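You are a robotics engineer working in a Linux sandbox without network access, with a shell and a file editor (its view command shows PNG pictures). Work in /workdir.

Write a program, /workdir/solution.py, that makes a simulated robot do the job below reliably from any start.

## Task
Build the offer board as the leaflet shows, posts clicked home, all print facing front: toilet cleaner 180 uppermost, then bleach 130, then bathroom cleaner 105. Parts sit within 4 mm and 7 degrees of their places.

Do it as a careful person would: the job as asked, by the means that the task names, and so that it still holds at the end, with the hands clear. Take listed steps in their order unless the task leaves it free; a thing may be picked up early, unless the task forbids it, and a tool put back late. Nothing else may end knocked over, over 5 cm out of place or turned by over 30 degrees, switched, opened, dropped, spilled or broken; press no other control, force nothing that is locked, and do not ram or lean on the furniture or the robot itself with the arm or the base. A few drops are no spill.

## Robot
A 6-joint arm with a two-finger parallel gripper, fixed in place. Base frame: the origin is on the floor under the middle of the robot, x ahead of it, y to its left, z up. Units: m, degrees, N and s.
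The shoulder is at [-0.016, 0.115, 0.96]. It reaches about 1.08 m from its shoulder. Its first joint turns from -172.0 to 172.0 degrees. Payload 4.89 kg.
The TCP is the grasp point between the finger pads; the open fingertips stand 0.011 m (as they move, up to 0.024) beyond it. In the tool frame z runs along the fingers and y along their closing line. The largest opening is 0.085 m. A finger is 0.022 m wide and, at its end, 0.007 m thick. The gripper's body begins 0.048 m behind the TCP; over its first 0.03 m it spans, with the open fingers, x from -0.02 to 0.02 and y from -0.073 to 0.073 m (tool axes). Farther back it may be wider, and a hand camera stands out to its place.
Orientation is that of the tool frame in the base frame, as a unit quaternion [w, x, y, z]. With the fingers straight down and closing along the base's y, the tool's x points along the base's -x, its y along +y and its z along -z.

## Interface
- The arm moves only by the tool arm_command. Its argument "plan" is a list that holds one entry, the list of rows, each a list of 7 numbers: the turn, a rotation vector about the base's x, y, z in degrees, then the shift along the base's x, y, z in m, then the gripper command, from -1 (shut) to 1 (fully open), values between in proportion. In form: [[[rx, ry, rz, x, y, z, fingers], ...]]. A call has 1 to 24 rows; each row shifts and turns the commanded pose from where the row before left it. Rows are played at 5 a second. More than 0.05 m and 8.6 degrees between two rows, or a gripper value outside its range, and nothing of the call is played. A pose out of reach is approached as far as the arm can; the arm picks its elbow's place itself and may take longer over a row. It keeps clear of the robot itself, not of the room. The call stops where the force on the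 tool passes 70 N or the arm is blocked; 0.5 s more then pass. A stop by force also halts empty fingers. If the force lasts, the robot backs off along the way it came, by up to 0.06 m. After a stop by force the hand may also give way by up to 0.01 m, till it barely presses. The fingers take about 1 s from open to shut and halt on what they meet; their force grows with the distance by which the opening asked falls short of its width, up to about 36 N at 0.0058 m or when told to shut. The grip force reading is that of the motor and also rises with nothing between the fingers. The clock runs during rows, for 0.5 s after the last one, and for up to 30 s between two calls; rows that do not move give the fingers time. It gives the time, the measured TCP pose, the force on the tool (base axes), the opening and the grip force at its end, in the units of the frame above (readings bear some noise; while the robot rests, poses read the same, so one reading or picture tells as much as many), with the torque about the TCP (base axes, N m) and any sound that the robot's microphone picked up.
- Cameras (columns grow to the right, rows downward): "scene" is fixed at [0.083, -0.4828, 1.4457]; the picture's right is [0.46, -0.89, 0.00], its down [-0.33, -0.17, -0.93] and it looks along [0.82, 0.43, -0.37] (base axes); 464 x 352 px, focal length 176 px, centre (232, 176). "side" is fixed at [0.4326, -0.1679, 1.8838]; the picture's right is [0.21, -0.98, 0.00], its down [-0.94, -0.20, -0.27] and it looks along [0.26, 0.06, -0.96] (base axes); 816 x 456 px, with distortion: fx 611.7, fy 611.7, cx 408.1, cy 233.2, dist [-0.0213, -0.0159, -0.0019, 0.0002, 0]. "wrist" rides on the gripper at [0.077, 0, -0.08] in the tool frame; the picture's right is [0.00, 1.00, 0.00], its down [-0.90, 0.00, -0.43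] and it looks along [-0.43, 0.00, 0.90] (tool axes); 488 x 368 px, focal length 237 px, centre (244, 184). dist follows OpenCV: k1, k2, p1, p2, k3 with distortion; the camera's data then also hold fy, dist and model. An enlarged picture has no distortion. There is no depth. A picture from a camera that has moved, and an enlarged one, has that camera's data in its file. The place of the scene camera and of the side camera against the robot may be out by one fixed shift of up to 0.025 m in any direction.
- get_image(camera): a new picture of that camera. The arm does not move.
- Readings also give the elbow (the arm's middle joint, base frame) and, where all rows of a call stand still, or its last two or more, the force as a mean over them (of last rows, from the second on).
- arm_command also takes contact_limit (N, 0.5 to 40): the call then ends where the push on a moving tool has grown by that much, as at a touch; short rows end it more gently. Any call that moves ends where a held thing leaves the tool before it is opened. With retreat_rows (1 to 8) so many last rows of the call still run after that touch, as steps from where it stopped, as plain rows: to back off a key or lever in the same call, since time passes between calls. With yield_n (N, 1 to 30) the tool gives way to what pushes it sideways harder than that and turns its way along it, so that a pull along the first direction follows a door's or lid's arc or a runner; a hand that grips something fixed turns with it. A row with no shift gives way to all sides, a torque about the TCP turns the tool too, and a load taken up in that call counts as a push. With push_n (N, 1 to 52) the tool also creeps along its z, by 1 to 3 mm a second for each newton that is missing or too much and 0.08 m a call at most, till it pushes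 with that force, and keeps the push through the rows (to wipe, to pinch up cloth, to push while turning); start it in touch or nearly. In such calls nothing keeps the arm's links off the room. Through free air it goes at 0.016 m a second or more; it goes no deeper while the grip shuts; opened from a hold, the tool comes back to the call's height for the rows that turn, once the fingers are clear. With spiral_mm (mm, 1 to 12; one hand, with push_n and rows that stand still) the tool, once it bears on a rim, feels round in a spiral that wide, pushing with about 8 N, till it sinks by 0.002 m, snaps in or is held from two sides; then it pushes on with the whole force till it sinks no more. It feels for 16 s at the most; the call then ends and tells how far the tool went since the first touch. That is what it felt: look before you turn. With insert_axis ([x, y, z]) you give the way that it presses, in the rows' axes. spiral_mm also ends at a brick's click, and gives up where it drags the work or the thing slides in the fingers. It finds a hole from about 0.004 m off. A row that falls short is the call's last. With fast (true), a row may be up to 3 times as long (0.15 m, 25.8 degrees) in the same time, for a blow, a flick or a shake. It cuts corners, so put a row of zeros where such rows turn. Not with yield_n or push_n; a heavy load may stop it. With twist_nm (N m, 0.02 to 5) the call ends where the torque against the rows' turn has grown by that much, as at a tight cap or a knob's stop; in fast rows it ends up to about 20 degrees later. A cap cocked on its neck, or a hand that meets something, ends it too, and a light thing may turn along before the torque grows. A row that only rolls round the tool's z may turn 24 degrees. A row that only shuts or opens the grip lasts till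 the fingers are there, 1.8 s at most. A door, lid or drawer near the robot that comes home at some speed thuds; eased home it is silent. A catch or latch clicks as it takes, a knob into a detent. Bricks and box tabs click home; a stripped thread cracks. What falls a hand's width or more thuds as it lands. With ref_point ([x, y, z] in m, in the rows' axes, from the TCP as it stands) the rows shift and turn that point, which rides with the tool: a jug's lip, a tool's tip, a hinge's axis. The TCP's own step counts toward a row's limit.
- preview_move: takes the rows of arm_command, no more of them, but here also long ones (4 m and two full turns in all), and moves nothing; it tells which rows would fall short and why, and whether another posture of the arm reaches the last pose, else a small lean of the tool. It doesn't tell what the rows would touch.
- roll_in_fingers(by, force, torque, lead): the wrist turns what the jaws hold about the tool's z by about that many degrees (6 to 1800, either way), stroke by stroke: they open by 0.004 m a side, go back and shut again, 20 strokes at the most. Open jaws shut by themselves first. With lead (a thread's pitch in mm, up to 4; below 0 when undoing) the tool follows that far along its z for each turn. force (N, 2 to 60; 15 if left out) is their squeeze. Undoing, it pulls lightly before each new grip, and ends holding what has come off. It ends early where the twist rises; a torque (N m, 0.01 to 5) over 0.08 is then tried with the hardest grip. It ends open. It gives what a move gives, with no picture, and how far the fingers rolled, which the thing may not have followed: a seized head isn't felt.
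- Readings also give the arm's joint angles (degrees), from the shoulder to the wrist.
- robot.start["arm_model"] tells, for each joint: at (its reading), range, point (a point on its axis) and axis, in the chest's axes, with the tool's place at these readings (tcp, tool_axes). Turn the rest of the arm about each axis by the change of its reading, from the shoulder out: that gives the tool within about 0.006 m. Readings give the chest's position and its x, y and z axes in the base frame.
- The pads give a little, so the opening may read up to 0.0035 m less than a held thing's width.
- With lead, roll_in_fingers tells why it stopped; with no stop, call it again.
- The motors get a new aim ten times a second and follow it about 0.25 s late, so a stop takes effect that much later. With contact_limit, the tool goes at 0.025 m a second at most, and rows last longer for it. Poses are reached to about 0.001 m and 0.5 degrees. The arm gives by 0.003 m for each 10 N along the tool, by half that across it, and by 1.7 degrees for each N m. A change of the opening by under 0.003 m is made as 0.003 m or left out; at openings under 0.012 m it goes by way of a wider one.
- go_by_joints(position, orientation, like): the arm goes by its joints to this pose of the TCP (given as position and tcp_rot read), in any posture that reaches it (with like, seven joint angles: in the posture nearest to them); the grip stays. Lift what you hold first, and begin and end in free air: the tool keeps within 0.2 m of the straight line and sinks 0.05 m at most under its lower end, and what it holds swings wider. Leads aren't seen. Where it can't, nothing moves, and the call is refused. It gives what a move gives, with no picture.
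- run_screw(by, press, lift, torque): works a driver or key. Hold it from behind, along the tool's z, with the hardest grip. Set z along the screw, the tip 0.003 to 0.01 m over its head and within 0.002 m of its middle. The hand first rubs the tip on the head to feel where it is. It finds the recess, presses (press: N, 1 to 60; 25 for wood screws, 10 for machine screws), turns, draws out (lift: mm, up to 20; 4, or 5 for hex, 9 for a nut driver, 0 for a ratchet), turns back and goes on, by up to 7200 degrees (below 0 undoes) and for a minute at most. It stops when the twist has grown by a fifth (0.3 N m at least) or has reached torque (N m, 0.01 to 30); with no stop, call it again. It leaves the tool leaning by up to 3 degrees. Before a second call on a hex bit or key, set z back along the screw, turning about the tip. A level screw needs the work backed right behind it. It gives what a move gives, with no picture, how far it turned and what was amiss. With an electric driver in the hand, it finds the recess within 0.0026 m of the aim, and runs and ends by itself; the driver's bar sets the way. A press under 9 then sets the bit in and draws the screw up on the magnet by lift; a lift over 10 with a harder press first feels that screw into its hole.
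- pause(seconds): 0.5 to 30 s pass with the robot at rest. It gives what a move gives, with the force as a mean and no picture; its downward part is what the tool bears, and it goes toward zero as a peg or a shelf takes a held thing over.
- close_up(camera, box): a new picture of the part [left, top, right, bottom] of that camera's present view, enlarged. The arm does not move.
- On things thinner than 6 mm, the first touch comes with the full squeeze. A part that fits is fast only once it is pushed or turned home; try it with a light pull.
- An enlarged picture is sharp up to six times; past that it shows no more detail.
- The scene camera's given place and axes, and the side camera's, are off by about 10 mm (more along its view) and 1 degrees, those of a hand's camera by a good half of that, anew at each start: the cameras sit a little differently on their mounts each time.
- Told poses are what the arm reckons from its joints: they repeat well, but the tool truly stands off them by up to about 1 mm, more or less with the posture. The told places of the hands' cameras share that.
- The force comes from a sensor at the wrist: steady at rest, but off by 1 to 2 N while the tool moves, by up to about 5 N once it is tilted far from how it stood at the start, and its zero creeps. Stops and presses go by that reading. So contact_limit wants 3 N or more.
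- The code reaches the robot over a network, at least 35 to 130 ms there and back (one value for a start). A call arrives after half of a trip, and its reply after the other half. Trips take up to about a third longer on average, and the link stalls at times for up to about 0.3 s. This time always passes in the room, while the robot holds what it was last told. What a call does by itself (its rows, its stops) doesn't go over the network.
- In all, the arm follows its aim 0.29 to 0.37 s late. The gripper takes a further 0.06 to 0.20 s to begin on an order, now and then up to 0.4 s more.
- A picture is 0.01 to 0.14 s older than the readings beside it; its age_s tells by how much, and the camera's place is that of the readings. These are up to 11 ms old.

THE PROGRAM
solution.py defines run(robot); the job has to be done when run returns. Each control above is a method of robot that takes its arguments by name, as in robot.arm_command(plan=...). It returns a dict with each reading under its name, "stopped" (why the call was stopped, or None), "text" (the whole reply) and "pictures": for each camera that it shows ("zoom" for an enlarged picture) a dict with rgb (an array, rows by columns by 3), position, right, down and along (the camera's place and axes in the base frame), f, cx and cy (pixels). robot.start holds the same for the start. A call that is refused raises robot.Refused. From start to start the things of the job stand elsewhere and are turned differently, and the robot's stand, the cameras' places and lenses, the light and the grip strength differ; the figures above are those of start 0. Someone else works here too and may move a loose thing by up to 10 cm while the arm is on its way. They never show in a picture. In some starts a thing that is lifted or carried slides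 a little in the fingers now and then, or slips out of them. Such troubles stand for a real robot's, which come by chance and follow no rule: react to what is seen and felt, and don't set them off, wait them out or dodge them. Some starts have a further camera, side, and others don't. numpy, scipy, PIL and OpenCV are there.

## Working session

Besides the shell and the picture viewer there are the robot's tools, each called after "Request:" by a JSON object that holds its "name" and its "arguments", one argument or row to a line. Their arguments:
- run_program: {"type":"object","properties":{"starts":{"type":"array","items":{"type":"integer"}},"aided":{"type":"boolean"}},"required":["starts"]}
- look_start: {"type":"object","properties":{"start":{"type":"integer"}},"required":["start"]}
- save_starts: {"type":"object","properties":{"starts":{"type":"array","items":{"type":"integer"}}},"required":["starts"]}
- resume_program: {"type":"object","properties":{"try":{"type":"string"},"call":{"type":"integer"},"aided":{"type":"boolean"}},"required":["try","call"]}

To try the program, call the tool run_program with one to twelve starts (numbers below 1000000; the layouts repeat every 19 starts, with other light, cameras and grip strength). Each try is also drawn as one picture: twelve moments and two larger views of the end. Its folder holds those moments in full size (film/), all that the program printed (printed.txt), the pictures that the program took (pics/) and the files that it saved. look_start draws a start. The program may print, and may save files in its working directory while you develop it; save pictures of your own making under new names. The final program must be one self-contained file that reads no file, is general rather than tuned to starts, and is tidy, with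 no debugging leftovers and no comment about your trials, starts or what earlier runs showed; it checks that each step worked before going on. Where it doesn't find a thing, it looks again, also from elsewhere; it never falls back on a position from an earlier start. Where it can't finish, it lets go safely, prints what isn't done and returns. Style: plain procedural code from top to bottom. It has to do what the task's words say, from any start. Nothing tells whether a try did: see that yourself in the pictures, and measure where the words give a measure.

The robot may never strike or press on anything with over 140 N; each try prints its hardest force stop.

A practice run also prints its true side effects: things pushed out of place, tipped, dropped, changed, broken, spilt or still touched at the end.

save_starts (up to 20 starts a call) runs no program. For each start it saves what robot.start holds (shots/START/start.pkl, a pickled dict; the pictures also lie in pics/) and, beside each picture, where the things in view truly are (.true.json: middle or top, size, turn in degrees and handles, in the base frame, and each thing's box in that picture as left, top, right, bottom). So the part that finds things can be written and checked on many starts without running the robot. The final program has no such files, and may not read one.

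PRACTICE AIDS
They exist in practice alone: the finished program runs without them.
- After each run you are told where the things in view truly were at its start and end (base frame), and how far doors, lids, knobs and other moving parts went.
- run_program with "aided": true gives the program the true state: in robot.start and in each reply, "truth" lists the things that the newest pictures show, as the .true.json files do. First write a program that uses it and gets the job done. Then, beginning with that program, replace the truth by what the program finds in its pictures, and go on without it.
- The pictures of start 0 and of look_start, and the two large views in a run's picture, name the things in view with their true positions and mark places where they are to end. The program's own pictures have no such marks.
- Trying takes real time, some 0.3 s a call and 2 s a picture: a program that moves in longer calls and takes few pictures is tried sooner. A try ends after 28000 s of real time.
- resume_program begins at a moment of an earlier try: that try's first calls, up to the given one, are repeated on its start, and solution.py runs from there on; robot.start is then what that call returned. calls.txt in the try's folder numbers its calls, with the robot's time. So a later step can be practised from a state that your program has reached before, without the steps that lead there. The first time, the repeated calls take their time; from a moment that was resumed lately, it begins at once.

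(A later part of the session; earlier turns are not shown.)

```bash
cd /workdir && cat src/50_find.py
```

```text
# ---------------------------------------------------------------- colours and print

WOOD = np.array([0.17, -0.27])
# The least edge support and colour contrast that prove a part whose colour is not a strong one.
PROOF = {"dark": (0.42, 0.3), "white": (0.35, 0.3), "grey": (0.48, -0.3)}


def colour_logs(view):
    """Pictures of the log ratios of red and of blue to green, and of the log brightness."""
    logs = np.log(cv2.GaussianBlur(view.rgb.astype(np.float32), (0, 0), 0.8) + 4)
    return logs[..., 0] - logs[..., 1], logs[..., 2] - logs[..., 1], logs.mean(2)


def likeness(view, colour):
    """How well each pixel suits a colour, from 0 to 1, judged against the wood of the tray."""
    red, blue, light = colour_logs(view)
    red, blue = red - job.cast[0], blue - job.cast[1]
    wood = np.hypot(red - WOOD[0], blue - WOOD[1]) < 0.12
    light -= np.clip(np.median(light[wood]) if wood.mean() > 0.05 else 0.0, job.light - 0.3, job.light + 0.3)
    plain = (np.hypot(red, blue) < 0.27) & (blue > -0.2)
    unlike_table = np.clip(2 - 10 * (blue - red), 0, 1) + np.clip(-3 - 3 * light, 0, 1)
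    scarlet = (red > 0.55) & (blue > -0.8 * red)
    suits = {"red": scarlet, "orange": (red > 0.3) & (blue < -0.36) & ~scarlet,
             "yellow": (blue < -0.45) & (np.abs(red + 0.07) < 0.23), "teal": (red < -0.3) & (np.abs(blue - 0.04) < 0.18),
             "blue": (blue > 0.25) & (red < 0), "dark": plain * np.clip(np.minimum(0.2 - 1.3 * light, unlike_table), 0, 1),
             "white": plain * (red > -0.06) * np.clip(1.2 + 1.5 * light, 0, 1) + scarlet,
             "grey": np.maximum(plain * (red > -0.06) * np.clip(1.5 + 2 * light, 0, 1), 0.4 * wood)}[colour]
    lettered = colour not in ("dark", "grey")
    return cv2.morphologyEx(suits.astype(np.float32), cv2.MORPH_CLOSE, np.ones((5, 5) if lettered else (3, 3)))


def sample(picture, pixels, outside=0.0):
    if not pixels.size:
        return np.zeros(pixels.shape[:-1])
    grid = np.reshape(pixels, (-1, pixels.shape[-2], 2)).astype(np.float32)
    return cv2.remap(picture, grid, None, cv2.INTER_LINEAR, borderValue=outside).reshape(pixels.shape[:-1])


def in_sight(part, view, points, border=0):
    """Which points of a part are in the picture, with no other thing and no finger before them."""
    screens = joined(solids(part), placed(view.tool, hand_boxes(view.opening)[:-2]))
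    return in_picture(view, project(view, points)[0], border) & ~hidden(eye_of(view), points, screens)


def print_field(part, pose, views):
    """The redness of the part's front, 2 px a mm, from the view that shows it best; None if none does."""
    half, low, high = PRINT_FIELDS[part.kind]
    y, z = np.meshgrid(np.arange(half, -half, -0.0005), np.arange(high, low, -0.0005))
    points = apply(pose, np.stack([np.full_like(y, -0.0024), y, z], -1))
    probes, best, field = points[::8, ::8].reshape(-1, 3), 0.0, None
    for view in views:
        way = eye_of(view) - probes.mean(0)
        facing = -way @ pose[:3, 0] / np.linalg.norm(way)
        detail = facing * view.f / np.linalg.norm(way)
        if facing > 0.25 and detail > best and in_sight(part, view, probes).mean() > 0.8:
            best, field = detail, sample(colour_logs(view)[0], project(view, points)[0])
    return field


def digit_match(field, digit):
    """How well the front of a tile shows this digit, the right way up."""
    pattern = cv2.GaussianBlur(cv2.resize(DIGITS[digit], None, fx=4, fy=4), (0, 0), 1.5)
    return float(cv2.matchTemplate(field, pattern, cv2.TM_CCOEFF_NORMED).max())


def lettering(field):
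    """Above 0 if a field bears print, below 0 if it is blank, 0 if it does not show."""
    if field is None:
        return 0.0
    smooth = cv2.GaussianBlur(field, (0, 0), 1)
    return float(np.clip(10 * (smooth - cv2.GaussianBlur(smooth, (0, 0), 4)).std() - 0.26, -0.3, 0.3))


def print_score(part, pose, views):
    """How well the print that shows, or a blank back, bears out this pose: above 0 if it does."""
    front, back = print_field(part, pose, views), print_field(part, pose @ turn(z=180), views)
    legible = digit_match(front, part.digit) - 0.5 if part.digit and front is not None else 0.0
    return lettering(front) - lettering(back) + legible


# ---------------------------------------------------------------- finding a part in pictures

def silhouette(view, boxes):
    mask = np.zeros(view.rgb.shape[:2], np.uint8)
    for pixels in project(view, corners(boxes))[0]:
        cv2.fillConvexPoly(mask, cv2.convexHull(np.round(np.clip(pixels, -9000, 9000)).astype(np.int32)), 1)
    return cv2.dilate(mask, np.ones((3, 3))) > 0


def unexplained(part, view):
    """The likeness to the part's colour; middling where the hand or another part may hide it."""
    alike = [placed(other.pose, other.shape.boxes) for other in known_parts(part)
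             if other.colour == part.colour or {other.colour, part.colour} == {"white", "red"}]
    ink = np.maximum(likeness(view, part.colour), 0.3 * silhouette(view, part_boxes(part, *ancestors(part))))
    ink[silhouette(view, joined(placed(view.tool, hand_boxes(view.opening)[:9]), *alike))] = 0.3
    return ink.astype(np.float32)


def edge_maps(view, scale):
    """Eight small pictures of how near a sharp edge runs, one for each direction."""
    image = cv2.resize(view.image, None, fx=scale, fy=scale, interpolation=cv2.INTER_AREA)
    sharp = cv2.GaussianBlur(image, (0, 0), 0.7) - cv2.GaussianBlur(image, (0, 0), 2.5)
    down, right = np.gradient(sharp, axis=(0, 1))
    steps = np.array([np.linalg.norm(np.cos(a) * down - np.sin(a) * right, axis=2) for a in np.arange(8) * np.pi / 8])
    strength = np.maximum(steps.max(0) - 2 * np.median(steps), 0)
    maps = strength / (strength + 2.5) * (steps / (steps.max(0) + 1e-6)) ** 8
    return np.array([cv2.GaussianBlur(cv2.dilate(m.astype(np.float32), np.ones((2, 2))), (0, 0), 1) for m in maps])


def inner_points(model, count=40):
    random = np.random.default_rng(0)
    boxes = model.boxes[np.arange(count) % len(model.boxes)]
    spread = np.sin(random.uniform(-1.3, 1.3, (count, 3))) * boxes[:, :, 4]
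    return boxes[:, :, 3] + np.einsum("nij,nj->ni", boxes[:, :, :3], spread)


def judge_for(part, views, inks, spot):
    """A quick function that rates many poses of the part near a spot by colour and edges."""
    model, random = part.shape, np.random.default_rng(0)
    ways = model.edges[:, 1] - model.edges[:, 0]
    lengths = np.linalg.norm(ways, axis=1)
    edge = random.choice(len(ways), 90, p=lengths ** 0.7 / (lengths ** 0.7).sum())
    points = model.edges[edge, 0] + random.uniform(0.1, 0.9, (90, 1)) * ways[edge]
    points = np.c_[np.r_[points, points + 0.01 * ways[edge], inner_points(model)], np.ones(220)].T.astype(np.float32)
    sides = Rotation.random(200, random_state=0).apply(UP)
    shows = ~np.array([hidden(model.middle + 0.4 * side, points[:3, :90].T, model.boxes) for side in sides])
    scales = [min(1.0, np.linalg.norm(eye_of(view) - spot) / view.f / (0.0007 + model.size / 200)) for view in views]
    maps = [edge_maps(view, scale) for view, scale in zip(views, scales)]

    def judge(poses):
        total = 0.0
        for view, ink, scale, edges in zip(views, inks, scales, maps):
            local = (inverse(view.tool @ job.mount) @ poses)[:, :3].astype(np.float32) @ points
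            u, v = (view.f * local[:, k] / np.maximum(local[:, 2], 0.01) + view.centre[k] for k in (0, 1))
            heading = np.arctan2(v[:, 90:180] - v[:, :90], u[:, 90:180] - u[:, :90])
            column, row = ((w[:, :90] + 0.5) * scale for w in (u, v))
            seen = (column > 0) & (column < edges.shape[2]) & (row > 0) & (row < edges.shape[1])
            toward = np.einsum("nij,ni->nj", poses[:, :3, :3], eye_of(view) - poses[:, :3] @ np.r_[model.middle, 1])
            found = edges[np.round(heading * 8 / np.pi).astype(int) % 8, (row * seen).astype(int),
                          (column * seen).astype(int)]
            total += ((found - 0.2) * seen * shows[(toward @ sides.T).argmax(1)]).mean(1) * 2
            total += sample(ink, np.stack([u[:, 180:], v[:, 180:]], -1), 0.3).mean(1) - 0.3
        return total / len(views)

    return judge


def on_leaflet(part, points):
    """Where the paper of the leaflet could pass for a white or grey part."""
    x, y, _ = np.moveaxis(apply(inverse(job.tray), points), -1, 0)
    return (x > 0.125) & (y < 0) & (part.colour in ("white", "grey"))


def likely_spots(part, views, inks, near, reach):
    """Points over the table, within reach of near, where the part's colour shows in the views."""
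    x, y = np.meshgrid(np.arange(-0.28, 0.17, 0.003), np.arange(-0.6, 0.6, 0.003), indexing="ij")
    floor = apply(job.tray, np.stack([x, y, 0 * x], -1))
    floor[..., 2] = level_at(floor)
    shares, width = [], 2.5 + part.shape.size * 10
    for height in (0.004 if part.kind in ("tile", "star") else 0.012, part.shape.middle[2]):
        pixels = [project(view, floor + height * UP)[0] for view in views]
        shown = sum(in_picture(view, p) for view, p in zip(views, pixels))
        share = sum(sample(ink * (ink > 0.35), p) for ink, p in zip(inks, pixels)) / np.maximum(shown, 1.5)
        shares.append(cv2.GaussianBlur(share, (0, 0), width) - 0.7 * cv2.GaussianBlur(share, (0, 0), 3 * width))
    share, spots = np.maximum(*shares), []
    share[(np.linalg.norm(floor[..., :2] - near[:2], axis=2) > reach) | on_leaflet(part, floor)] = 0
    while share.max() > 0.08 and len(spots) < 5:
        spots.append(floor[np.unravel_index(share.argmax(), share.shape)] + 0.01 * UP)
        share[np.linalg.norm(floor[..., :2] - spots[-1][:2], axis=2) < min(0.6 * part.shape.size, 0.06)] = 0
    return spots


def with_middles(model, rotations, middles):
    poses = np.tile(np.eye(4), (len(middles), 1, 1))
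    poses[:, :3, :3], poses[:, :3, 3] = rotations, middles - rotations @ model.middle
    return poses


def laid_down(model, poses):
    """The poses raised or lowered till the shape touches the floor."""
    points = np.r_[corners(model.boxes).reshape(-1, 3), inner_points(model, 20)] @ poses[:, :3, :3].transpose(0, 2, 1)
    points += poses[:, None, :3, 3]
    poses = poses.copy()
    poses[:, 2, 3] += (level_at(points) - points[..., 2]).max(1)
    return poses


def resting(part, pose):
    """The pose set exactly flat on the floor, if it is nearly so."""
    axes = np.r_[pose[:3, :3].T, -pose[:3, :3].T]
    tilt = np.cross(axes[axes[:, 2].argmax()], UP)
    level = with_middles(part.shape, (turn(*np.degrees(tilt)) @ pose)[None, :3, :3], middle_of(part, pose)[None])
    flat = laid_down(part.shape, level)[0]
    return flat if np.abs(points_of(part, flat) - points_of(part, pose))[:, 2].max() < 0.002 else pose


def scattered(model, rest, spot, flat, random, count=1200):
    """Random poses of a shape that lies on one side near a spot, flat or tilted."""
    tilts = random.normal(size=(count, 3)) * (0 if flat else (min(14, 0.7 / model.size), 14, 0))
    yaws = Rotation.from_rotvec(random.uniform(0, 2 * np.pi, (count, 1)) * UP)
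    rotations = (yaws * Rotation.from_rotvec(tilts, degrees=True)).as_matrix() @ rest[:3, :3]
    off_middle = np.einsum("nij,nj->ni", rotations, random.normal(size=(count, 3)) * model.boxes[0, :, 4] * 0.3)
    return laid_down(model, with_middles(model, rotations, spot + off_middle + random.normal(size=(count, 3)) * 0.004))


def climb(model, poses, judge, flat, random):
    """Improves the best of the poses by random steps; flat ones only slide and spin on the floor."""
    stride = 0.003 + model.size / 50
    swivel = np.minimum(stride / np.maximum(model.boxes[0, [1, 2, 0], 4], model.boxes[0, [2, 0, 1], 4]), 0.25)
    poses = poses[np.argsort(-judge(poses))[:14]]
    for breadth in np.geomspace(1, 0.15, 7 if flat else 11):
        steps = random.normal(size=(len(poses) * 24, 6)) * (random.random((len(poses) * 24, 6)) < 0.6) * breadth
        steps[::24] = 0
        parents = np.repeat(poses, 24, 0)
        turns = steps[:, 5:] * swivel.min() * parents[:, 2, :3] if flat else steps[:, 3:] * swivel
        tried = with_middles(model, parents[:, :3, :3] @ Rotation.from_rotvec(turns).as_matrix(),
                             parents[:, :3] @ np.r_[model.middle, 1] + stride * steps[:, :3])
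        tried = laid_down(model, tried) if flat else tried
        ratings = judge(tried).reshape(len(poses), 24)
        order = np.argsort(-ratings.max(1))[:max(4, len(poses) * 5 // 6)]
        poses = tried[order * 24 + ratings.argmax(1)[order]]
    return list(zip(ratings.max(1)[order], poses))


def colour_contrast(part, pose, views, inks):
    """How much better the part's colour suits the pixels inside its outline than those round it."""
    points, inside, around = apply(pose, inner_points(part.shape, 120)), [], []
    for view, ink in zip(views, inks):
        pixels, shown = project(view, points)[0], in_sight(part, view, points)
        if shown.sum() > 10:
            covered = silhouette(view, placed(pose, part.shape.boxes))
            width = 1 + 2 * int(np.clip(0.005 * view.f / distance(view.tool @ job.mount, pose), 3, 12))
            rim = (cv2.dilate(covered.astype(np.uint8), np.ones((width, width))) > 0) & ~covered
            inside += list(sample(ink, pixels[shown]))
            around += [ink[rim].mean() if rim.any() else 0.0] * shown.sum()
    return float(np.mean(inside) - np.mean(around)) if inside else 0.0


def rated_fit(part, pose, views, inks, doubt, pivot=None):
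    """A fit of the part, with a score for its edges and its colour, and whether both bear it out."""
    fit = fit_shape(part.shape, pose, views, doubt, solids(part), pivot)
    fit.contrast = colour_contrast(part, fit.pose, views, inks)
    fit.score = fit.weight * (fit.support - 0.2) * (1.0 if part.colour == "grey" else max(fit.contrast, 0.01))
    fit.score *= 1.2 if resting(part, fit.pose) is not fit.pose else 1.0
    support, contrast = PROOF.get(part.colour, (0.27, 0.45))
    guides = [post for post in job.parts if post.kind == "post" and post.home and part.kind != "post"]
    apart = gap(placed(fit.pose, part.shape.boxes), part_boxes(part, *ancestors(part), *guides)) > -0.006
    if part.kind not in ("tile", "cap") and fit.support > support + (0.05 if part.kind == "post" else 0.18):
        twins = [placed(other.pose, other.shape.boxes) for other in known_parts(part) if other.colour == part.colour]
        apart = gap(placed(fit.pose, part.shape.boxes), joined(*twins)) > -0.006
    middle = middle_of(part, fit.pose)
    refuted = on_leaflet(part, middle) or any(np.linalg.norm(middle - point) < 0.015 for point in job.refuted)
    fit.good = fit.support > support and fit.contrast > contrast and apart and not refuted
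    return fit


def guesses(part, views, inks, near, reach):
    """A few different poses that the part may have within reach of a point, flat ones and tilted ones."""
    model, random, rated = part.shape, job.random, {True: [], False: []}
    mirrors = part.kind == "post"  # A standing post mirrors the tray, so its colour does not give it away.
    for spot in likely_spots(part, views, inks, near, reach) + [near] * mirrors:
        shown = [k for k, view in enumerate(views) if in_picture(view, project(view, spot)[0], 4)]
        if len(shown) > 1:
            judge = judge_for(part, [views[k] for k in shown], [inks[k] for k in shown], spot)
            for rest, flat in product(RESTS[part.kind], rated):
                rated[flat] += climb(model, scattered(model, rest, spot, flat, random), judge, flat, random)
    poses = []
    for flat, limit in ((True, 4), (False, 8)):
        for _, pose in sorted(rated[flat], key=lambda found: -found[0]):
            apart = [np.linalg.norm(points_of(part, pose)[:, None] - points_of(part, other), axis=2) for other in poses]
            if len(poses) < limit and all(lengths.min(1).max() > 0.004 for lengths in apart):
                poses.append(pose)
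    return poses


def free_holders(part):
    """The seats in the tray's holders for this kind of part that no other part takes up."""
    seats = [job.tray @ seat for seat in HOLDERS[part.kind]]
    return [seat for seat in seats if gap(placed(seat, part.shape.boxes), part_boxes(part)) > 0.001]


def bevel_score(tile, pose, views):
    """Above 0 if the bevelled corners of a tile show at the foot of this pose, below 0 if at its top."""
    score = 0.0
    for view in views:
        fitted = fit_shape(tile.shape, pose, [view], (0.4, 0.4, 0.2, 0.3, 0.3, 0.5), solids(tile)).pose
        face = 0.002 * np.sign(apply(inverse(fitted), eye_of(view))[0])
        for side in (1, -1):
            points = apply(fitted, [(face, side * (0.013 - cut), z)
                                    for cut in (0.00045, 0.00105) for z in (cut, 0.04 - cut)])
            if in_sight(tile, view, points).all():
                colours = np.transpose([sample(layer, project(view, points)[0]) for layer in cv2.split(view.image)])
                at_foot, at_top = np.linalg.norm(colours[:2] - colours[2:], axis=1)
                score += at_foot - at_top
    return score


def groove_score(post, pose, views):
    """Above 0 if the groove of a post runs out at the top of this pose, below 0 if at its foot."""
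    score = 0.0
    for view, (end, inward) in product(views, ((0.0, 1), (POST_LENGTH, -1))):
        way = apply(inverse(pose @ shift(z=end)), eye_of(view))
        x, z = np.meshgrid(np.linspace(-0.0055, 0.0055, 12), (0.005, 0.008, 0.011, 0.028, 0.032, 0.036))
        points = apply(pose, np.stack([x, 0 * x + 0.012 * np.sign(way[1]), end + inward * z], -1))
        if abs(way[1]) > 0.25 * np.linalg.norm(way) and in_sight(post, view, points.reshape(-1, 3)).all():
            light = sample(view.image.mean(2), project(view, points)[0])
            at_end, farther_in = light.reshape(2, 3, -1).mean(1).std(1)
            score += inward * (0.6 * farther_in - min(at_end, 1.2 * farther_in))
    return score


def right_way_round(part, pose, views, inks):
    """Of the poses with the same outline, the one that the print or the finer edges bear out."""
    centre = shift(*part.shape.boxes[0, :, 3])
    flips = [centre @ flip @ inverse(centre) for flip in LOOKALIKES[part.kind]]
    poses = [pose] + [pose @ flip for flip in flips]
    if part.kind in PRINT_FIELDS:
        pose = max(poses, key=lambda pose: print_score(part, pose, views) + 0.01 * pose[2, 2])
        upside_down = part.digit and print_field(part, pose, views) is None and bevel_score(part, pose, views) < 0
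        return pose @ flips[0] if upside_down else pose
    if part.kind == "post":
        return poses[int(groove_score(part, pose, views) + 2 * pose[2, 2] < 0)]
    fits = [rated_fit(part, pose, views, inks, (1, 1, 1, 1, 1, 1)) for pose in poses]
    return max(fits, key=lambda fit: fit.score * (1 + 0.1 * fit.pose[2, 2])).pose


def shows_other_digit(part, pose, views):
    field = print_field(part, pose, views) if part.digit else None
    return field is not None and max(digit_match(field, d) for d in DIGITS) > max(digit_match(field, part.digit), 0.55)


def find(part, views, near, reach, expected, close=False):
    """The part's pose within reach of a point, or None. From close by all guesses are tried, and judged harder."""
    if not views:
        return None
    inks, fits = [unexplained(part, view) for view in views], []
    for pose in expected:
        if not shows_other_digit(part, pose, views):
            fits.append(rated_fit(part, pose, views, inks, (2, 2, 1, 1, 2, 2)))
            if fits[-1].good and fits[-1].support > 0.38 and not close:
                break
    else:
        fits += [rated_fit(part, pose, views, inks, (2, 2, 2, 4, 4, 4)) for pose in guesses(part, views, inks, near, reach)]
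    trace("find", part.name, [f"{f.support:.2f}/{f.contrast:.2f}/{f.score:.0f}" for f in fits])
    least = 0.45 if close and part.digit else 0.0
    for fit in sorted((fit for fit in fits if fit.good and fit.support > least), key=lambda fit: -fit.score):
        pose = right_way_round(part, fit.pose, views, inks)
        if not shows_other_digit(part, pose, views):
            return resting(part, pose)
    return None
```

```bash
cd /workdir && cat src/55_survey.py src/60_grip.py
```

```text
# ---------------------------------------------------------------- surveying the table

# Views of the tray: the x and y of the point looked at, the heading, the slope and the distance.
SWEEP = [(-0.06, 0.29, 0, 10, 0.46), (-0.08, 0.29, 0, 36, 0.42), (-0.08, 0, 0, 36, 0.42), (-0.06, 0, 0, 10, 0.46),
         (-0.06, -0.29, 0, 10, 0.46), (-0.08, -0.27, 0, 36, 0.42)]
CROSS_SWEEP = [(-0.04, -0.4, -70, 25, 0.42), (0, -0.15, -80, 20, 0.45), (0.04, 0.1, -80, 20, 0.45),
               (0.04, -0.1, 80, 20, 0.45), (0, 0.15, 80, 20, 0.45), (-0.04, 0.4, 70, 25, 0.42),
               (-0.1, 0.42, 0, 20, 0.4), (-0.12, 0, 0, 20, 0.4), (-0.1, -0.42, 0, 20, 0.4)]
AROUND_BASE = [(0, 85, 15, 0.37), (0.111, 85, 12, 0.22), (-0.111, 0, 20, 0.22), (-0.111, -85, 12, 0.22),
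               (0.111, -85, 12, 0.22), (0, -85, 15, 0.37)]
TRAY_SHAPE = shape(joined(TRAY, SHAPES["base"].boxes), box_edges(TRAY[:2]), SHAPES["base"].edges)


def fit_tray(view):
    """The best fit of the tray to the largest patch of wood in a view, or None."""
    red, blue, light = colour_logs(view)
    warm = (red - blue > np.median(red - blue) + 0.3).astype(np.uint8)
    warm = cv2.morphologyEx(cv2.morphologyEx(warm, cv2.MORPH_CLOSE, np.ones((5, 5))), cv2.MORPH_OPEN, np.ones((9, 9)))
    count, labels, stats, _ = cv2.connectedComponentsWithStats(warm)
    if count < 2:
        return None
    wood = labels == 1 + stats[1:, cv2.CC_STAT_AREA].argmax()
    job.cast, job.light = np.array([np.median(red[wood]), np.median(blue[wood])]) - WOOD, np.median(light[wood])
    seeds = []
    for level in np.arange(0.62, 0.92, 0.03):
        patch = on_level(view, np.argwhere(wood)[:, ::-1], level)[:, :2]
        (x, y), _, heading = cv2.minAreaRect(patch.astype(np.float32))
        seeds.append(shift(x, y, level) @ turn(z=(heading + 45) % 90 - 45) @ shift(0.04, 0, -TRAY_TOP))
    first = best_fit(TRAY_SHAPE, seeds, [view], (20, 25, 20, 0.5, 0.5, 3))
    return best_fit(TRAY_SHAPE, [first.pose @ shift(y=y) for y in np.arange(-7, 8) * 0.03], [view], (10, 20, 10, 0.5, 0.5, 1))


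def levelled(pose):
    return shift(*pose[:3, 3]) @ turn(z=np.degrees(np.arctan2(-pose[0, 1], pose[1, 1])))


def find_tray():
    """Looks for the tray from high above: ahead first, then to the sides and farther out."""
    for pan, out in ((0, 0.42), (30, 0.42), (-30, 0.42), (0, 0.55)):
        travel(turn(z=pan) @ shift(out, 0, 1.25) @ turn(y=-15) @ DOWNWARD)
        fit = fit_tray(snap())
        if fit and fit.support > 0.42:
            trace("tray", fit.pose, fit.support)
            job.tray = levelled(fit.pose)
            return
    raise Setback("the tray is not in sight")


def go_to_view(target, yaw, slope, span):
    """Takes the camera to a view of the target, a steeper or farther one if need be. False if there is none."""
    job.asked_opening = FULL_OPENING
    hand, things = carried_boxes(), obstacles()
    for far, tilt, offset in product((span, span + 0.1), (slope, 0.6 * slope), (min(slope, 20), 8, -6)):
        tool = viewpoint(target, yaw, tilt, far, offset)
        if clearance([tool], hand, things) > 0.025 and route(job.aim, tool, hand, things):
            travel(tool)
            return True
    return False


def sweep(stations, of_base=None):
    """Wide views of the tray and its surroundings. Enlarged ones of the base are added to of_base."""
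    wide = []
    for x, y, yaw, slope, span in stations:
        if go_to_view(apply(job.tray, (x, y, 0)), yaw, slope, span):
            wide.append(snap(corners(placed(job.tray, box(-0.27, 0.16, y - 0.2, y + 0.2, -0.03, 0.02)))))
            if y < 0 and slope > 30:
                wide.append(snap(corners(placed(job.tray, TRAY[1:2])), 0.04))
            if of_base is not None:
                of_base.append(snap(points_of(job.base, job.tray), 0.02))
    return wide


def measure_base(views):
    """Looks at the base from all round, which also tells how the camera sits on the hand."""
    job.base.pose = best_fit(job.base.shape, [job.tray], views, (6, 6, 6, 0.5, 0.5, 1)).pose
    for y, yaw, slope, span in AROUND_BASE:
        target = apply(job.base.pose, (0, y, 0))
        if go_to_view(target, yaw, slope, span):
            views.append(snap(target, 0.06) if y else snap(points_of(job.base, job.base.pose), 0.015))
    job.base.pose, support = calibrate(job.base.pose, views)
    trace("base", job.base.pose, inverse(job.told_mount) @ job.mount, support, len(views))
    if support < 0.45:
        raise Setback("the base does not show clearly")
    job.base.home = True


def survey():
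    """Finds the tray, the base and the parts. Till then, the room that they may take up is avoided."""
    job.tray, job.unexplored = shift(0.8, 0, 0.77), box(-0.5, 0.5, -0.7, 0.7, -0.1, 0.2)
    find_tray()
    job.unexplored = joined(box(-0.26, 0.15, -0.55, 0.55, 0, 0.06), box(0.03, 0.09, -0.35, -0.2, 0, 0.21))
    of_base = []
    wide = sweep(SWEEP, of_base)
    job.tray = levelled(best_fit(TRAY_SHAPE, [job.tray], wide, (10, 10, 10, 0.5, 0.5, 1)).pose)
    measure_base(of_base)
    job.tray = levelled(fit_shape(TRAY_SHAPE, shift(z=job.base.pose[2, 3] - job.tray[2, 3]) @ job.tray, wide,
                                  (5, 5, 0.3, 0.1, 0.1, 0.5)).pose)
    look_over(wide, job.tray[:3, 3], 1.0)
    for part in job.parts:
        if part.parent and part.pose is None:
            with suppress(Missing):
                locate(part)
    job.unexplored = joined()


# ---------------------------------------------------------------- keeping track of the parts

def expected_poses(part):
    """Where the part was, the holders that may have it, and its seat if it has been brought there."""
    poses = ([] if part.pose is None else [part.pose]) + free_holders(part)
    if part is job.wanted:
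        poses += [goal_of(part) @ turn(y=lean) for lean in ((0, -7, 6) if part.kind in ("tile", "star") else (0,))]
    return poses


def in_plain_sight(part, view):
    return in_sight(part, view, apply(part.pose, inner_points(part.shape)), 10).mean() > 0.6


def look_over(views, near, reach):
    """Checks on the loose parts that the views show and looks for the missing ones."""
    kinds = ["post", "star", "tile", "panel", "header", "cap"]
    for part in sorted((p for p in job.parts if not p.home), key=lambda p: (p is not job.wanted, kinds.index(p.kind))):
        if part.pose is not None and sum(in_plain_sight(part, view) for view in views) < 2:
            continue
        pose = find(part, views, near, reach, expected_poses(part))
        if pose is not None:
            in_holder = any(distance(pose, seat) < 0.003 and angle(pose, seat) < 8 for seat in free_holders(part))
            part.pose, part.sure = pose, in_holder and (not part.digit or print_field(part, pose, views) is not None)
        elif part.pose is not None:
            lose(part, part.pose)
        trace("seen", part)


def examine(spot, radius, heading=0.0):
    """Views of a spot from three sides that the board does not block, the first along the heading."""
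    views, board = [], part_boxes(job.base, *[part for part in job.parts if not part.home])
    span = max(0.22, 1.9 * radius)
    for yaw, slope in ((0, 33), (70, 30), (-70, 30), (35, 33), (-35, 33), (110, 25), (-110, 25), (0, 5)):
        yaw = (heading + yaw + 180) % 360 - 180
        eye = (viewpoint(spot, yaw, slope, span) @ job.mount)[:3, 3]
        if len(views) < 3 and not hidden(eye, spot[None], board)[0] and go_to_view(spot, yaw, slope, span):
            views.append(snap(corners(placed(shift(*spot), box(-radius, radius, -radius, radius, 0, 0))), 0.01))
    return views


def inspect(part):
    """Measures a part from close by, with its print in view if it stands. It is lost if it does not show."""
    views = []
    for _ in range(2):
        middle, front = middle_of(part, part.pose), part.pose[:3, 0]
        faces_aside = part.kind in PRINT_FIELDS and abs(front[2]) < 0.7
        views += examine(middle, part.shape.size / 2 + 0.01, np.degrees(np.arctan2(front[1], front[0])) * faces_aside)
        expected = [pose for pose in expected_poses(part) if distance(pose, part.pose) < 0.015]
        pose = find(part, views, middle, 0.02 + part.shape.size / 4, expected, close=True)
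        keep("inspect", part, views)
        if pose is None:
            lose(part, part.pose)
            trace("inspected", part)
            return
        part.pose, part.sure = pose, True
        trace("inspected", part)
        legible = not part.digit or abs(pose[2, 0]) > 0.7 or print_field(part, pose, views) is not None
        if legible and np.linalg.norm(middle_of(part, pose) - middle) < 0.03:
            return


def search(part, views, near, reach):
    """Looks for a part in the views, and checks from close by what may be it."""
    keep("search", part, views)
    look_over(views, near, reach)
    for _ in range(3):
        if part.pose is not None and not part.sure:
            inspect(part)
            if not part.sure:
                job.refuted.append(part.last_seen)
                part.pose = find(part, views, near, reach, [])


def locate(part):
    """Finds a part: where it was last seen, in its seat, round that spot, else all over the table."""
    job.refuted = []
    if part.pose is not None:
        inspect(part)
    if not part.sure and part.last_seen is not None:
        x, y, _ = apply(inverse(job.tray), part.last_seen)
        if part is job.wanted and np.linalg.norm((part.last_seen - goal_of(part)[:3, 3])[:2]) < 0.05:
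            part.pose = goal_of(part)
            inspect(part)
        if not part.sure:
            over_the_base = abs(x) < 0.09 and abs(y) < 0.15
            near = apply(job.tray, (-0.09 if over_the_base else x, y, TRAY_TOP + 0.01))
            search(part, examine(near, 0.17), near, 0.2)
    for stations in (SWEEP, CROSS_SWEEP):
        if not part.sure:
            search(part, sweep(stations), job.tray[:3, 3], 1.0)
    job.refuted = []
    if not part.sure:
        raise Missing("it is nowhere to be seen")
    if all(other.pose is not None for other in job.parts if other.kind == "post"):
        job.unexplored = joined()


# ---------------------------------------------------------------- choosing a grip and a place

X, Y, Z = np.eye(3)
STANDOFF, HOVER, LIFT = 0.06, 0.03, 0.035

# Where the pads can pinch each kind of part: the point, the closing line, the width and a cost.
GRIP_SITES = {
    "post": [((0, 0, z), axis, width, cost + extra) for z, cost in ((0.19, 0), (0.15, 0.1), (0.11, 0.2), (0.07, 1))
             for axis, width, extra in ((Y, 0.024, 0), (X, 0.016, 0.2))],
    "panel": [((0, side * y, 0.032), X, 0.004, cost) for side in (1, -1)
              for y, cost in ((0.018, 0), (0.03, 0.3), (0.046, 1), (0.065, 2))]
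    + [((-0.02, y, 0.005), Z, 0.01, 2 + 10 * abs(y)) for y in (0.025, 0.05, -0.02, -0.053)],
    "tile": [((0, 0, z), X, 0.004, cost) for z, cost in ((0.03, 0), (0.034, 0.3), (0.015, 2))]
    + [((0, 0, z), Y, 0.026, cost) for z, cost in ((0.03, 2), (0.022, 2.1), (0.01, 2.5))] + [((0, 0, 0.02), Z, 0.04, 3)],
    "header": [((0, y, 0.027), X, 0.004, 0) for y in (0.034, -0.034)]
    + [((0, 0, z), Y, 0.032, 1) for z in (0.0495, 0.055)] + [((0, y, 0.02), Z, 0.04, 3) for y in (0.034, -0.034)],
    "cap": [((0, 0, z) + along * np.cross(Z, axis), axis, width, cost + extra + 60 * abs(along))
            for axis, width, cost in ((Y, 0.032, 0), (X, 0.024, 0.1)) for z, extra in ((0.011, 0), (0.017, 0.8))
            for along in (0, 0.008, -0.008)] + [((0, 0, 0.008), Z, 0.016, 2)],
    "star": [((0, 0, 0.054), X, 0.004, 0)] + [((0, 0, 0.044), apply(turn(x=a), Y), 0.058, 1) for a in (15, -15)]
    + [((0, 0, 0.044), apply(turn(x=a), Y), 0.058, 2) for a in (45, -45)],
}
LEANS = sorted({*range(-30, 31, 5), *range(-180, 180, 15)})
# The ways in which a part may be laid down between two grips.
LAYS = {"post": [turn(y=90), turn(x=90)], "panel": [turn()], "header": [turn(y=83), turn(y=-83)],
        "tile": [turn(y=90), turn(y=-90), turn(x=90), turn(x=-90)],
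        "cap": [turn(), turn(y=90), turn(x=90), turn(x=180)], "star": [turn(y=90), turn(y=-90)]}


@cache
def all_grips(kind):
    """The ways to hold a kind of part, cheapest first. Each has the tool's pose in the part's axes."""
    grips = []
    for (point, axis, width, cost), side, lean in product(GRIP_SITES[kind], (1, -1), LEANS):
        straight = X if axis[2] > 0.99 else np.cross(axis, X) if abs(axis[0]) < 0.5 else -Z
        frame = shift(*point)
        frame[:3, :3] = np.c_[np.cross(side * axis, straight), side * axis, straight]
        tool = frame @ turn(y=lean) @ shift(z=0.007 - fingertip(width))
        if gap(placed(tool, hand_boxes(width + 0.005)), SHAPES[kind].boxes) > 0.0015:
            foot = apply(inverse(tool @ job.mount), np.zeros(3))
            unseen = not -0.7 < foot[1] / max(foot[2], 0.01) < 0.3
            grips.append(SimpleNamespace(tool=tool, point=np.array(point), width=width,
                                         cost=cost + min(abs(lean), 90) / 60 + 0.5 * unseen))
    return sorted(grips, key=lambda grip: grip.cost)


def floor_rise(tool, opening):
    """How far a tool pose has to rise for the pads to clear the floor."""
    pads = corners(placed(tool, hand_boxes(opening)[:2]))
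    return max((level_at(pads) + 0.0006 - pads[..., 2]).max(), 0)


def off_the_floor(part, grip):
    """The grip raised till its shut pads clear the floor; None if they would then miss the part."""
    tool, point = part.pose @ grip.tool, apply(part.pose, grip.point)
    rise = floor_rise(tool, grip.width)
    lowest = corners(placed(tool, hand_boxes(grip.width)[:2]))[..., 2].min(1)
    if rise > 0 and lowest.max() + rise > point[2] - 0.0008:
        return None
    overhang = np.linalg.norm((middle_of(part, part.pose) - point)[:2])
    return SimpleNamespace(tool=inverse(part.pose) @ shift(z=rise) @ tool, width=grip.width,
                           cost=grip.cost + 50 * rise + 10 * overhang)


def crowding(tools, opening, things):
    """A cost for how near the robot comes to things at these tool poses; infinite if it can't go."""
    hand = hand_boxes(opening)
    fingers = joined(*[placed(tool, hand[:6]) for tool in tools])
    closest = gap(fingers, things)
    if closest < 0.0003:
        return np.inf
    body = clearance(tools, hand[6:], things)
    if body < 0.003:
        return np.inf
    beside = gap(placed(shift(z=0.005), fingers), things)
    return 100 * max(0.012 - body, 0) + 200 * max(0.004 - beside, 0) + 300 * max(0.002 - closest, 0)


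def picking_cost(part, grip, things):
    """The cost of taking the part with the grip, and the best opening for it."""
    tool = part.pose @ grip.tool
    if tool[2, 2] > 0.05 or joints_for(shift(z=LIFT + 0.015) @ tool) is None:
        return np.inf, 0.0
    way = [tool @ shift(z=-back) for back in (0.0, 0.02, 0.04, STANDOFF)]
    options = []
    for play_room, cost in ((0.012, 0), (0.008, 0.1), (0.005, 0.4), (0.003, 1)):
        opening = min(grip.width + 2 * play_room, FULL_OPENING)
        if gap(placed(grip.tool, hand_boxes(opening)), part.shape.boxes) > 0.002:
            options.append((cost + crowding(way, opening, things), opening))
            if options[-1][0] < 0.2:
                break
    return min(options, default=(np.inf, 0.0))


def new_place(parent, seat, entry, cost, final=False, aslant=False):
    """A seat in the parent's axes, or else in the base frame."""
    return SimpleNamespace(parent=parent, seat=seat, entry=entry, cost=cost, final=final, aslant=aslant)


def pose_of(place):
    return place.parent.pose @ place.seat if place.parent else place.seat


def seats_of(part):
    """Posts and caps have no front, so they go in either way round."""
    return [part.seat, part.seat @ turn(z=180)] if part.kind in ("post", "cap") else [part.seat]


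def final_places(part):
    return [new_place(part.parent, seat, part.entry, 0, True) for seat in seats_of(part)]


def free_spots(part, lay):
    """Places for a part that is turned like this, on the tray or left of it; best are those in front of the base."""
    things, places = joined(placed(job.tray, TRAY[1:]), part_boxes(part)), []
    for x, y in [*product((-0.16, -0.13, -0.1, -0.08, -0.04, 0.08), np.arange(-0.12, 0.38, 0.025)),
                 *product((-0.08, -0.03, 0.02), (0.45, 0.49, 0.53))]:
        pose = job.tray @ shift(x, y) @ lay @ shift(*-part.shape.middle)
        points = points_of(part, pose)
        levels, depths = level_at(points), apply(inverse(job.tray), points)[:, 0]
        if -0.195 < depths.min() and depths.max() < 0.13 and np.ptp(levels) < 0.001 and levels[0] < job.tray[2, 3] - 0.01:
            pose[2, 3] += (levels - points[:, 2]).max()
            room = gap(placed(pose, part.shape.boxes), things, 0.06)
            cost = 2 + 3 * (lay[2, 2] < 0.5) + 30 * (0.06 - room) + abs(y) + 4 * (x > 0) + 2 * (y > 0.4)
            places += [new_place(None, pose, 0.0, cost)] * (room > 0.008)
    return sorted(places, key=lambda place: place.cost)


def tipping_places(panel):
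    """Places where a panel, held by its ledge, can be set down aslant.

    The upper finger then tips it onto its foot as the hand draws back on the level.
    """
    things, places = obstacles(panel), []
    grips = [grip for grip in all_grips("panel") if grip.tool[0, 2] > 0.999][:4]
    for (lean, cost), yaw in product(((45, 0), (54, 2)), range(0, 360, 45)):
        spots = (new_place(None, spot.seat, 0.0, spot.cost + cost, aslant=True)
                 for spot in free_spots(panel, turn(z=yaw) @ turn(y=lean)))
        roomy = (spot for spot in spots if any(placing_cost(spot, grip, things) < spot.cost + 1.5 for grip in grips))
        places += islice(roomy, 2)
    return places


def open_places(part):
    """The best free places for each way of lying there."""
    lays = [turn(z=yaw) @ lay for lay, yaw in product(LAYS[part.kind], range(0, 360, 45))]
    on_its_back = part.kind == "panel" and part.pose[2, 0] < -0.5
    return [place for lay in lays for place in free_spots(part, lay)[:2]] + (tipping_places(part) if on_its_back else [])


def standing_places(part):
    """Places where the part ends up standing: the holders, and its own seat turned round."""
    places = []
    for seat, yaw in product(free_holders(part), (0, 180)):
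        half_x, half_y, depth = HOLDER_SLOTS[part.kind]
        slot = shape(box(-half_x, half_x, -half_y, half_y, -0.002, 0), level_outline(half_x, half_y, depth))
        holder = SimpleNamespace(shape=slot, pose=seat)
        places.append(new_place(holder, turn(z=yaw), depth, yaw / 360 + distance(seat, job.tool)))
    if part.kind in ("header", "star") and part is job.wanted:
        places.append(new_place(part.parent, part.seat @ turn(z=180), part.entry, 1.5))
    return [place for place in places if part is job.held or distance(pose_of(place), part.pose) > 0.01]


def release_opening(grip):
    return grip.width + (0.003 if grip.width < 0.005 else 0.005)


def fall_at(place, grip):
    """How far a part has to fall when it is let go on the floor, because the pads stand out under it."""
    return 0.0 if place.parent else floor_rise(pose_of(place) @ grip.tool, release_opening(grip))


def tipping_way(place, grip):
    """The tool poses through which the opened hand tips a panel that it has set down aslant."""
    tool = pose_of(place) @ grip.tool
    return [shift(*-back * tool[:2, 2], -0.001) @ tool for back in (0.0, 0.04)]


def placing_cost(place, grip, things):
    """The cost of lowering a part to the place with this grip, and of leaving it there."""
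    tool, rise = pose_of(place) @ grip.tool, place.entry + HOVER
    fall = fall_at(place, grip) if tool[2, 2] < 0.05 else np.inf
    if fall > 0.01 or (place.aslant and grip.tool[0, 2] < 0.98):
        return np.inf
    tool = shift(z=fall) @ tool
    way = [shift(z=z) @ tool for z in np.linspace(rise, 0, 2 + int(rise / 0.04))]
    way += tipping_way(place, grip) if place.aslant else []
    way += [drawn_back(way[-1], STANDOFF)]
    camera_at_the_back = 0.3 * max(tool[0, 0], 0)
    return place.cost + 200 * fall + camera_at_the_back + crowding(way, release_opening(grip), things)


def best_move(part, places, things, whim=0.0, helps=lambda place: True):
    """The cheapest way to take the part to one of the places that help, or None. Whim varies the choice."""
    best, places = None, sorted(places, key=lambda place: place.cost)
    for grip in all_grips(part.kind) if places else []:
        if best and grip.cost + places[0].cost >= best.cost:
            break
        grip = off_the_floor(part, grip) if (part.pose @ grip.tool)[2, 2] < 0.05 else None
        if grip is None:
            continue
        picking, opening = picking_cost(part, grip, things)
        picking += grip.cost + whim * job.random.random()
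        for place in places:
            bound = best.cost if best else np.inf
            cost = picking + placing_cost(place, grip, things) if picking + place.cost < bound else np.inf
            if cost < bound and helps(place):
                best = SimpleNamespace(grip=grip, opening=opening, place=place, cost=cost)
    return best


def next_move(part, whim):
    """The move to the part's seat if there is one, else one that leads there by a new grip, else None."""
    things, final, standing = obstacles(part), final_places(part), standing_places(part)
    verdicts = {id(place): True for place in standing}

    def helps(place):
        if id(place) not in verdicts:
            pose = levelled(pose_of(place)) if place.aslant else pose_of(place)
            there = SimpleNamespace(kind=part.kind, shape=part.shape, pose=pose)
            verdicts[id(place)] = any(best_move(there, onward, things) for onward in (final, standing))
        return verdicts[id(place)]

    return best_move(part, final, things, whim) or best_move(part, standing + open_places(part), things, whim, helps)
```

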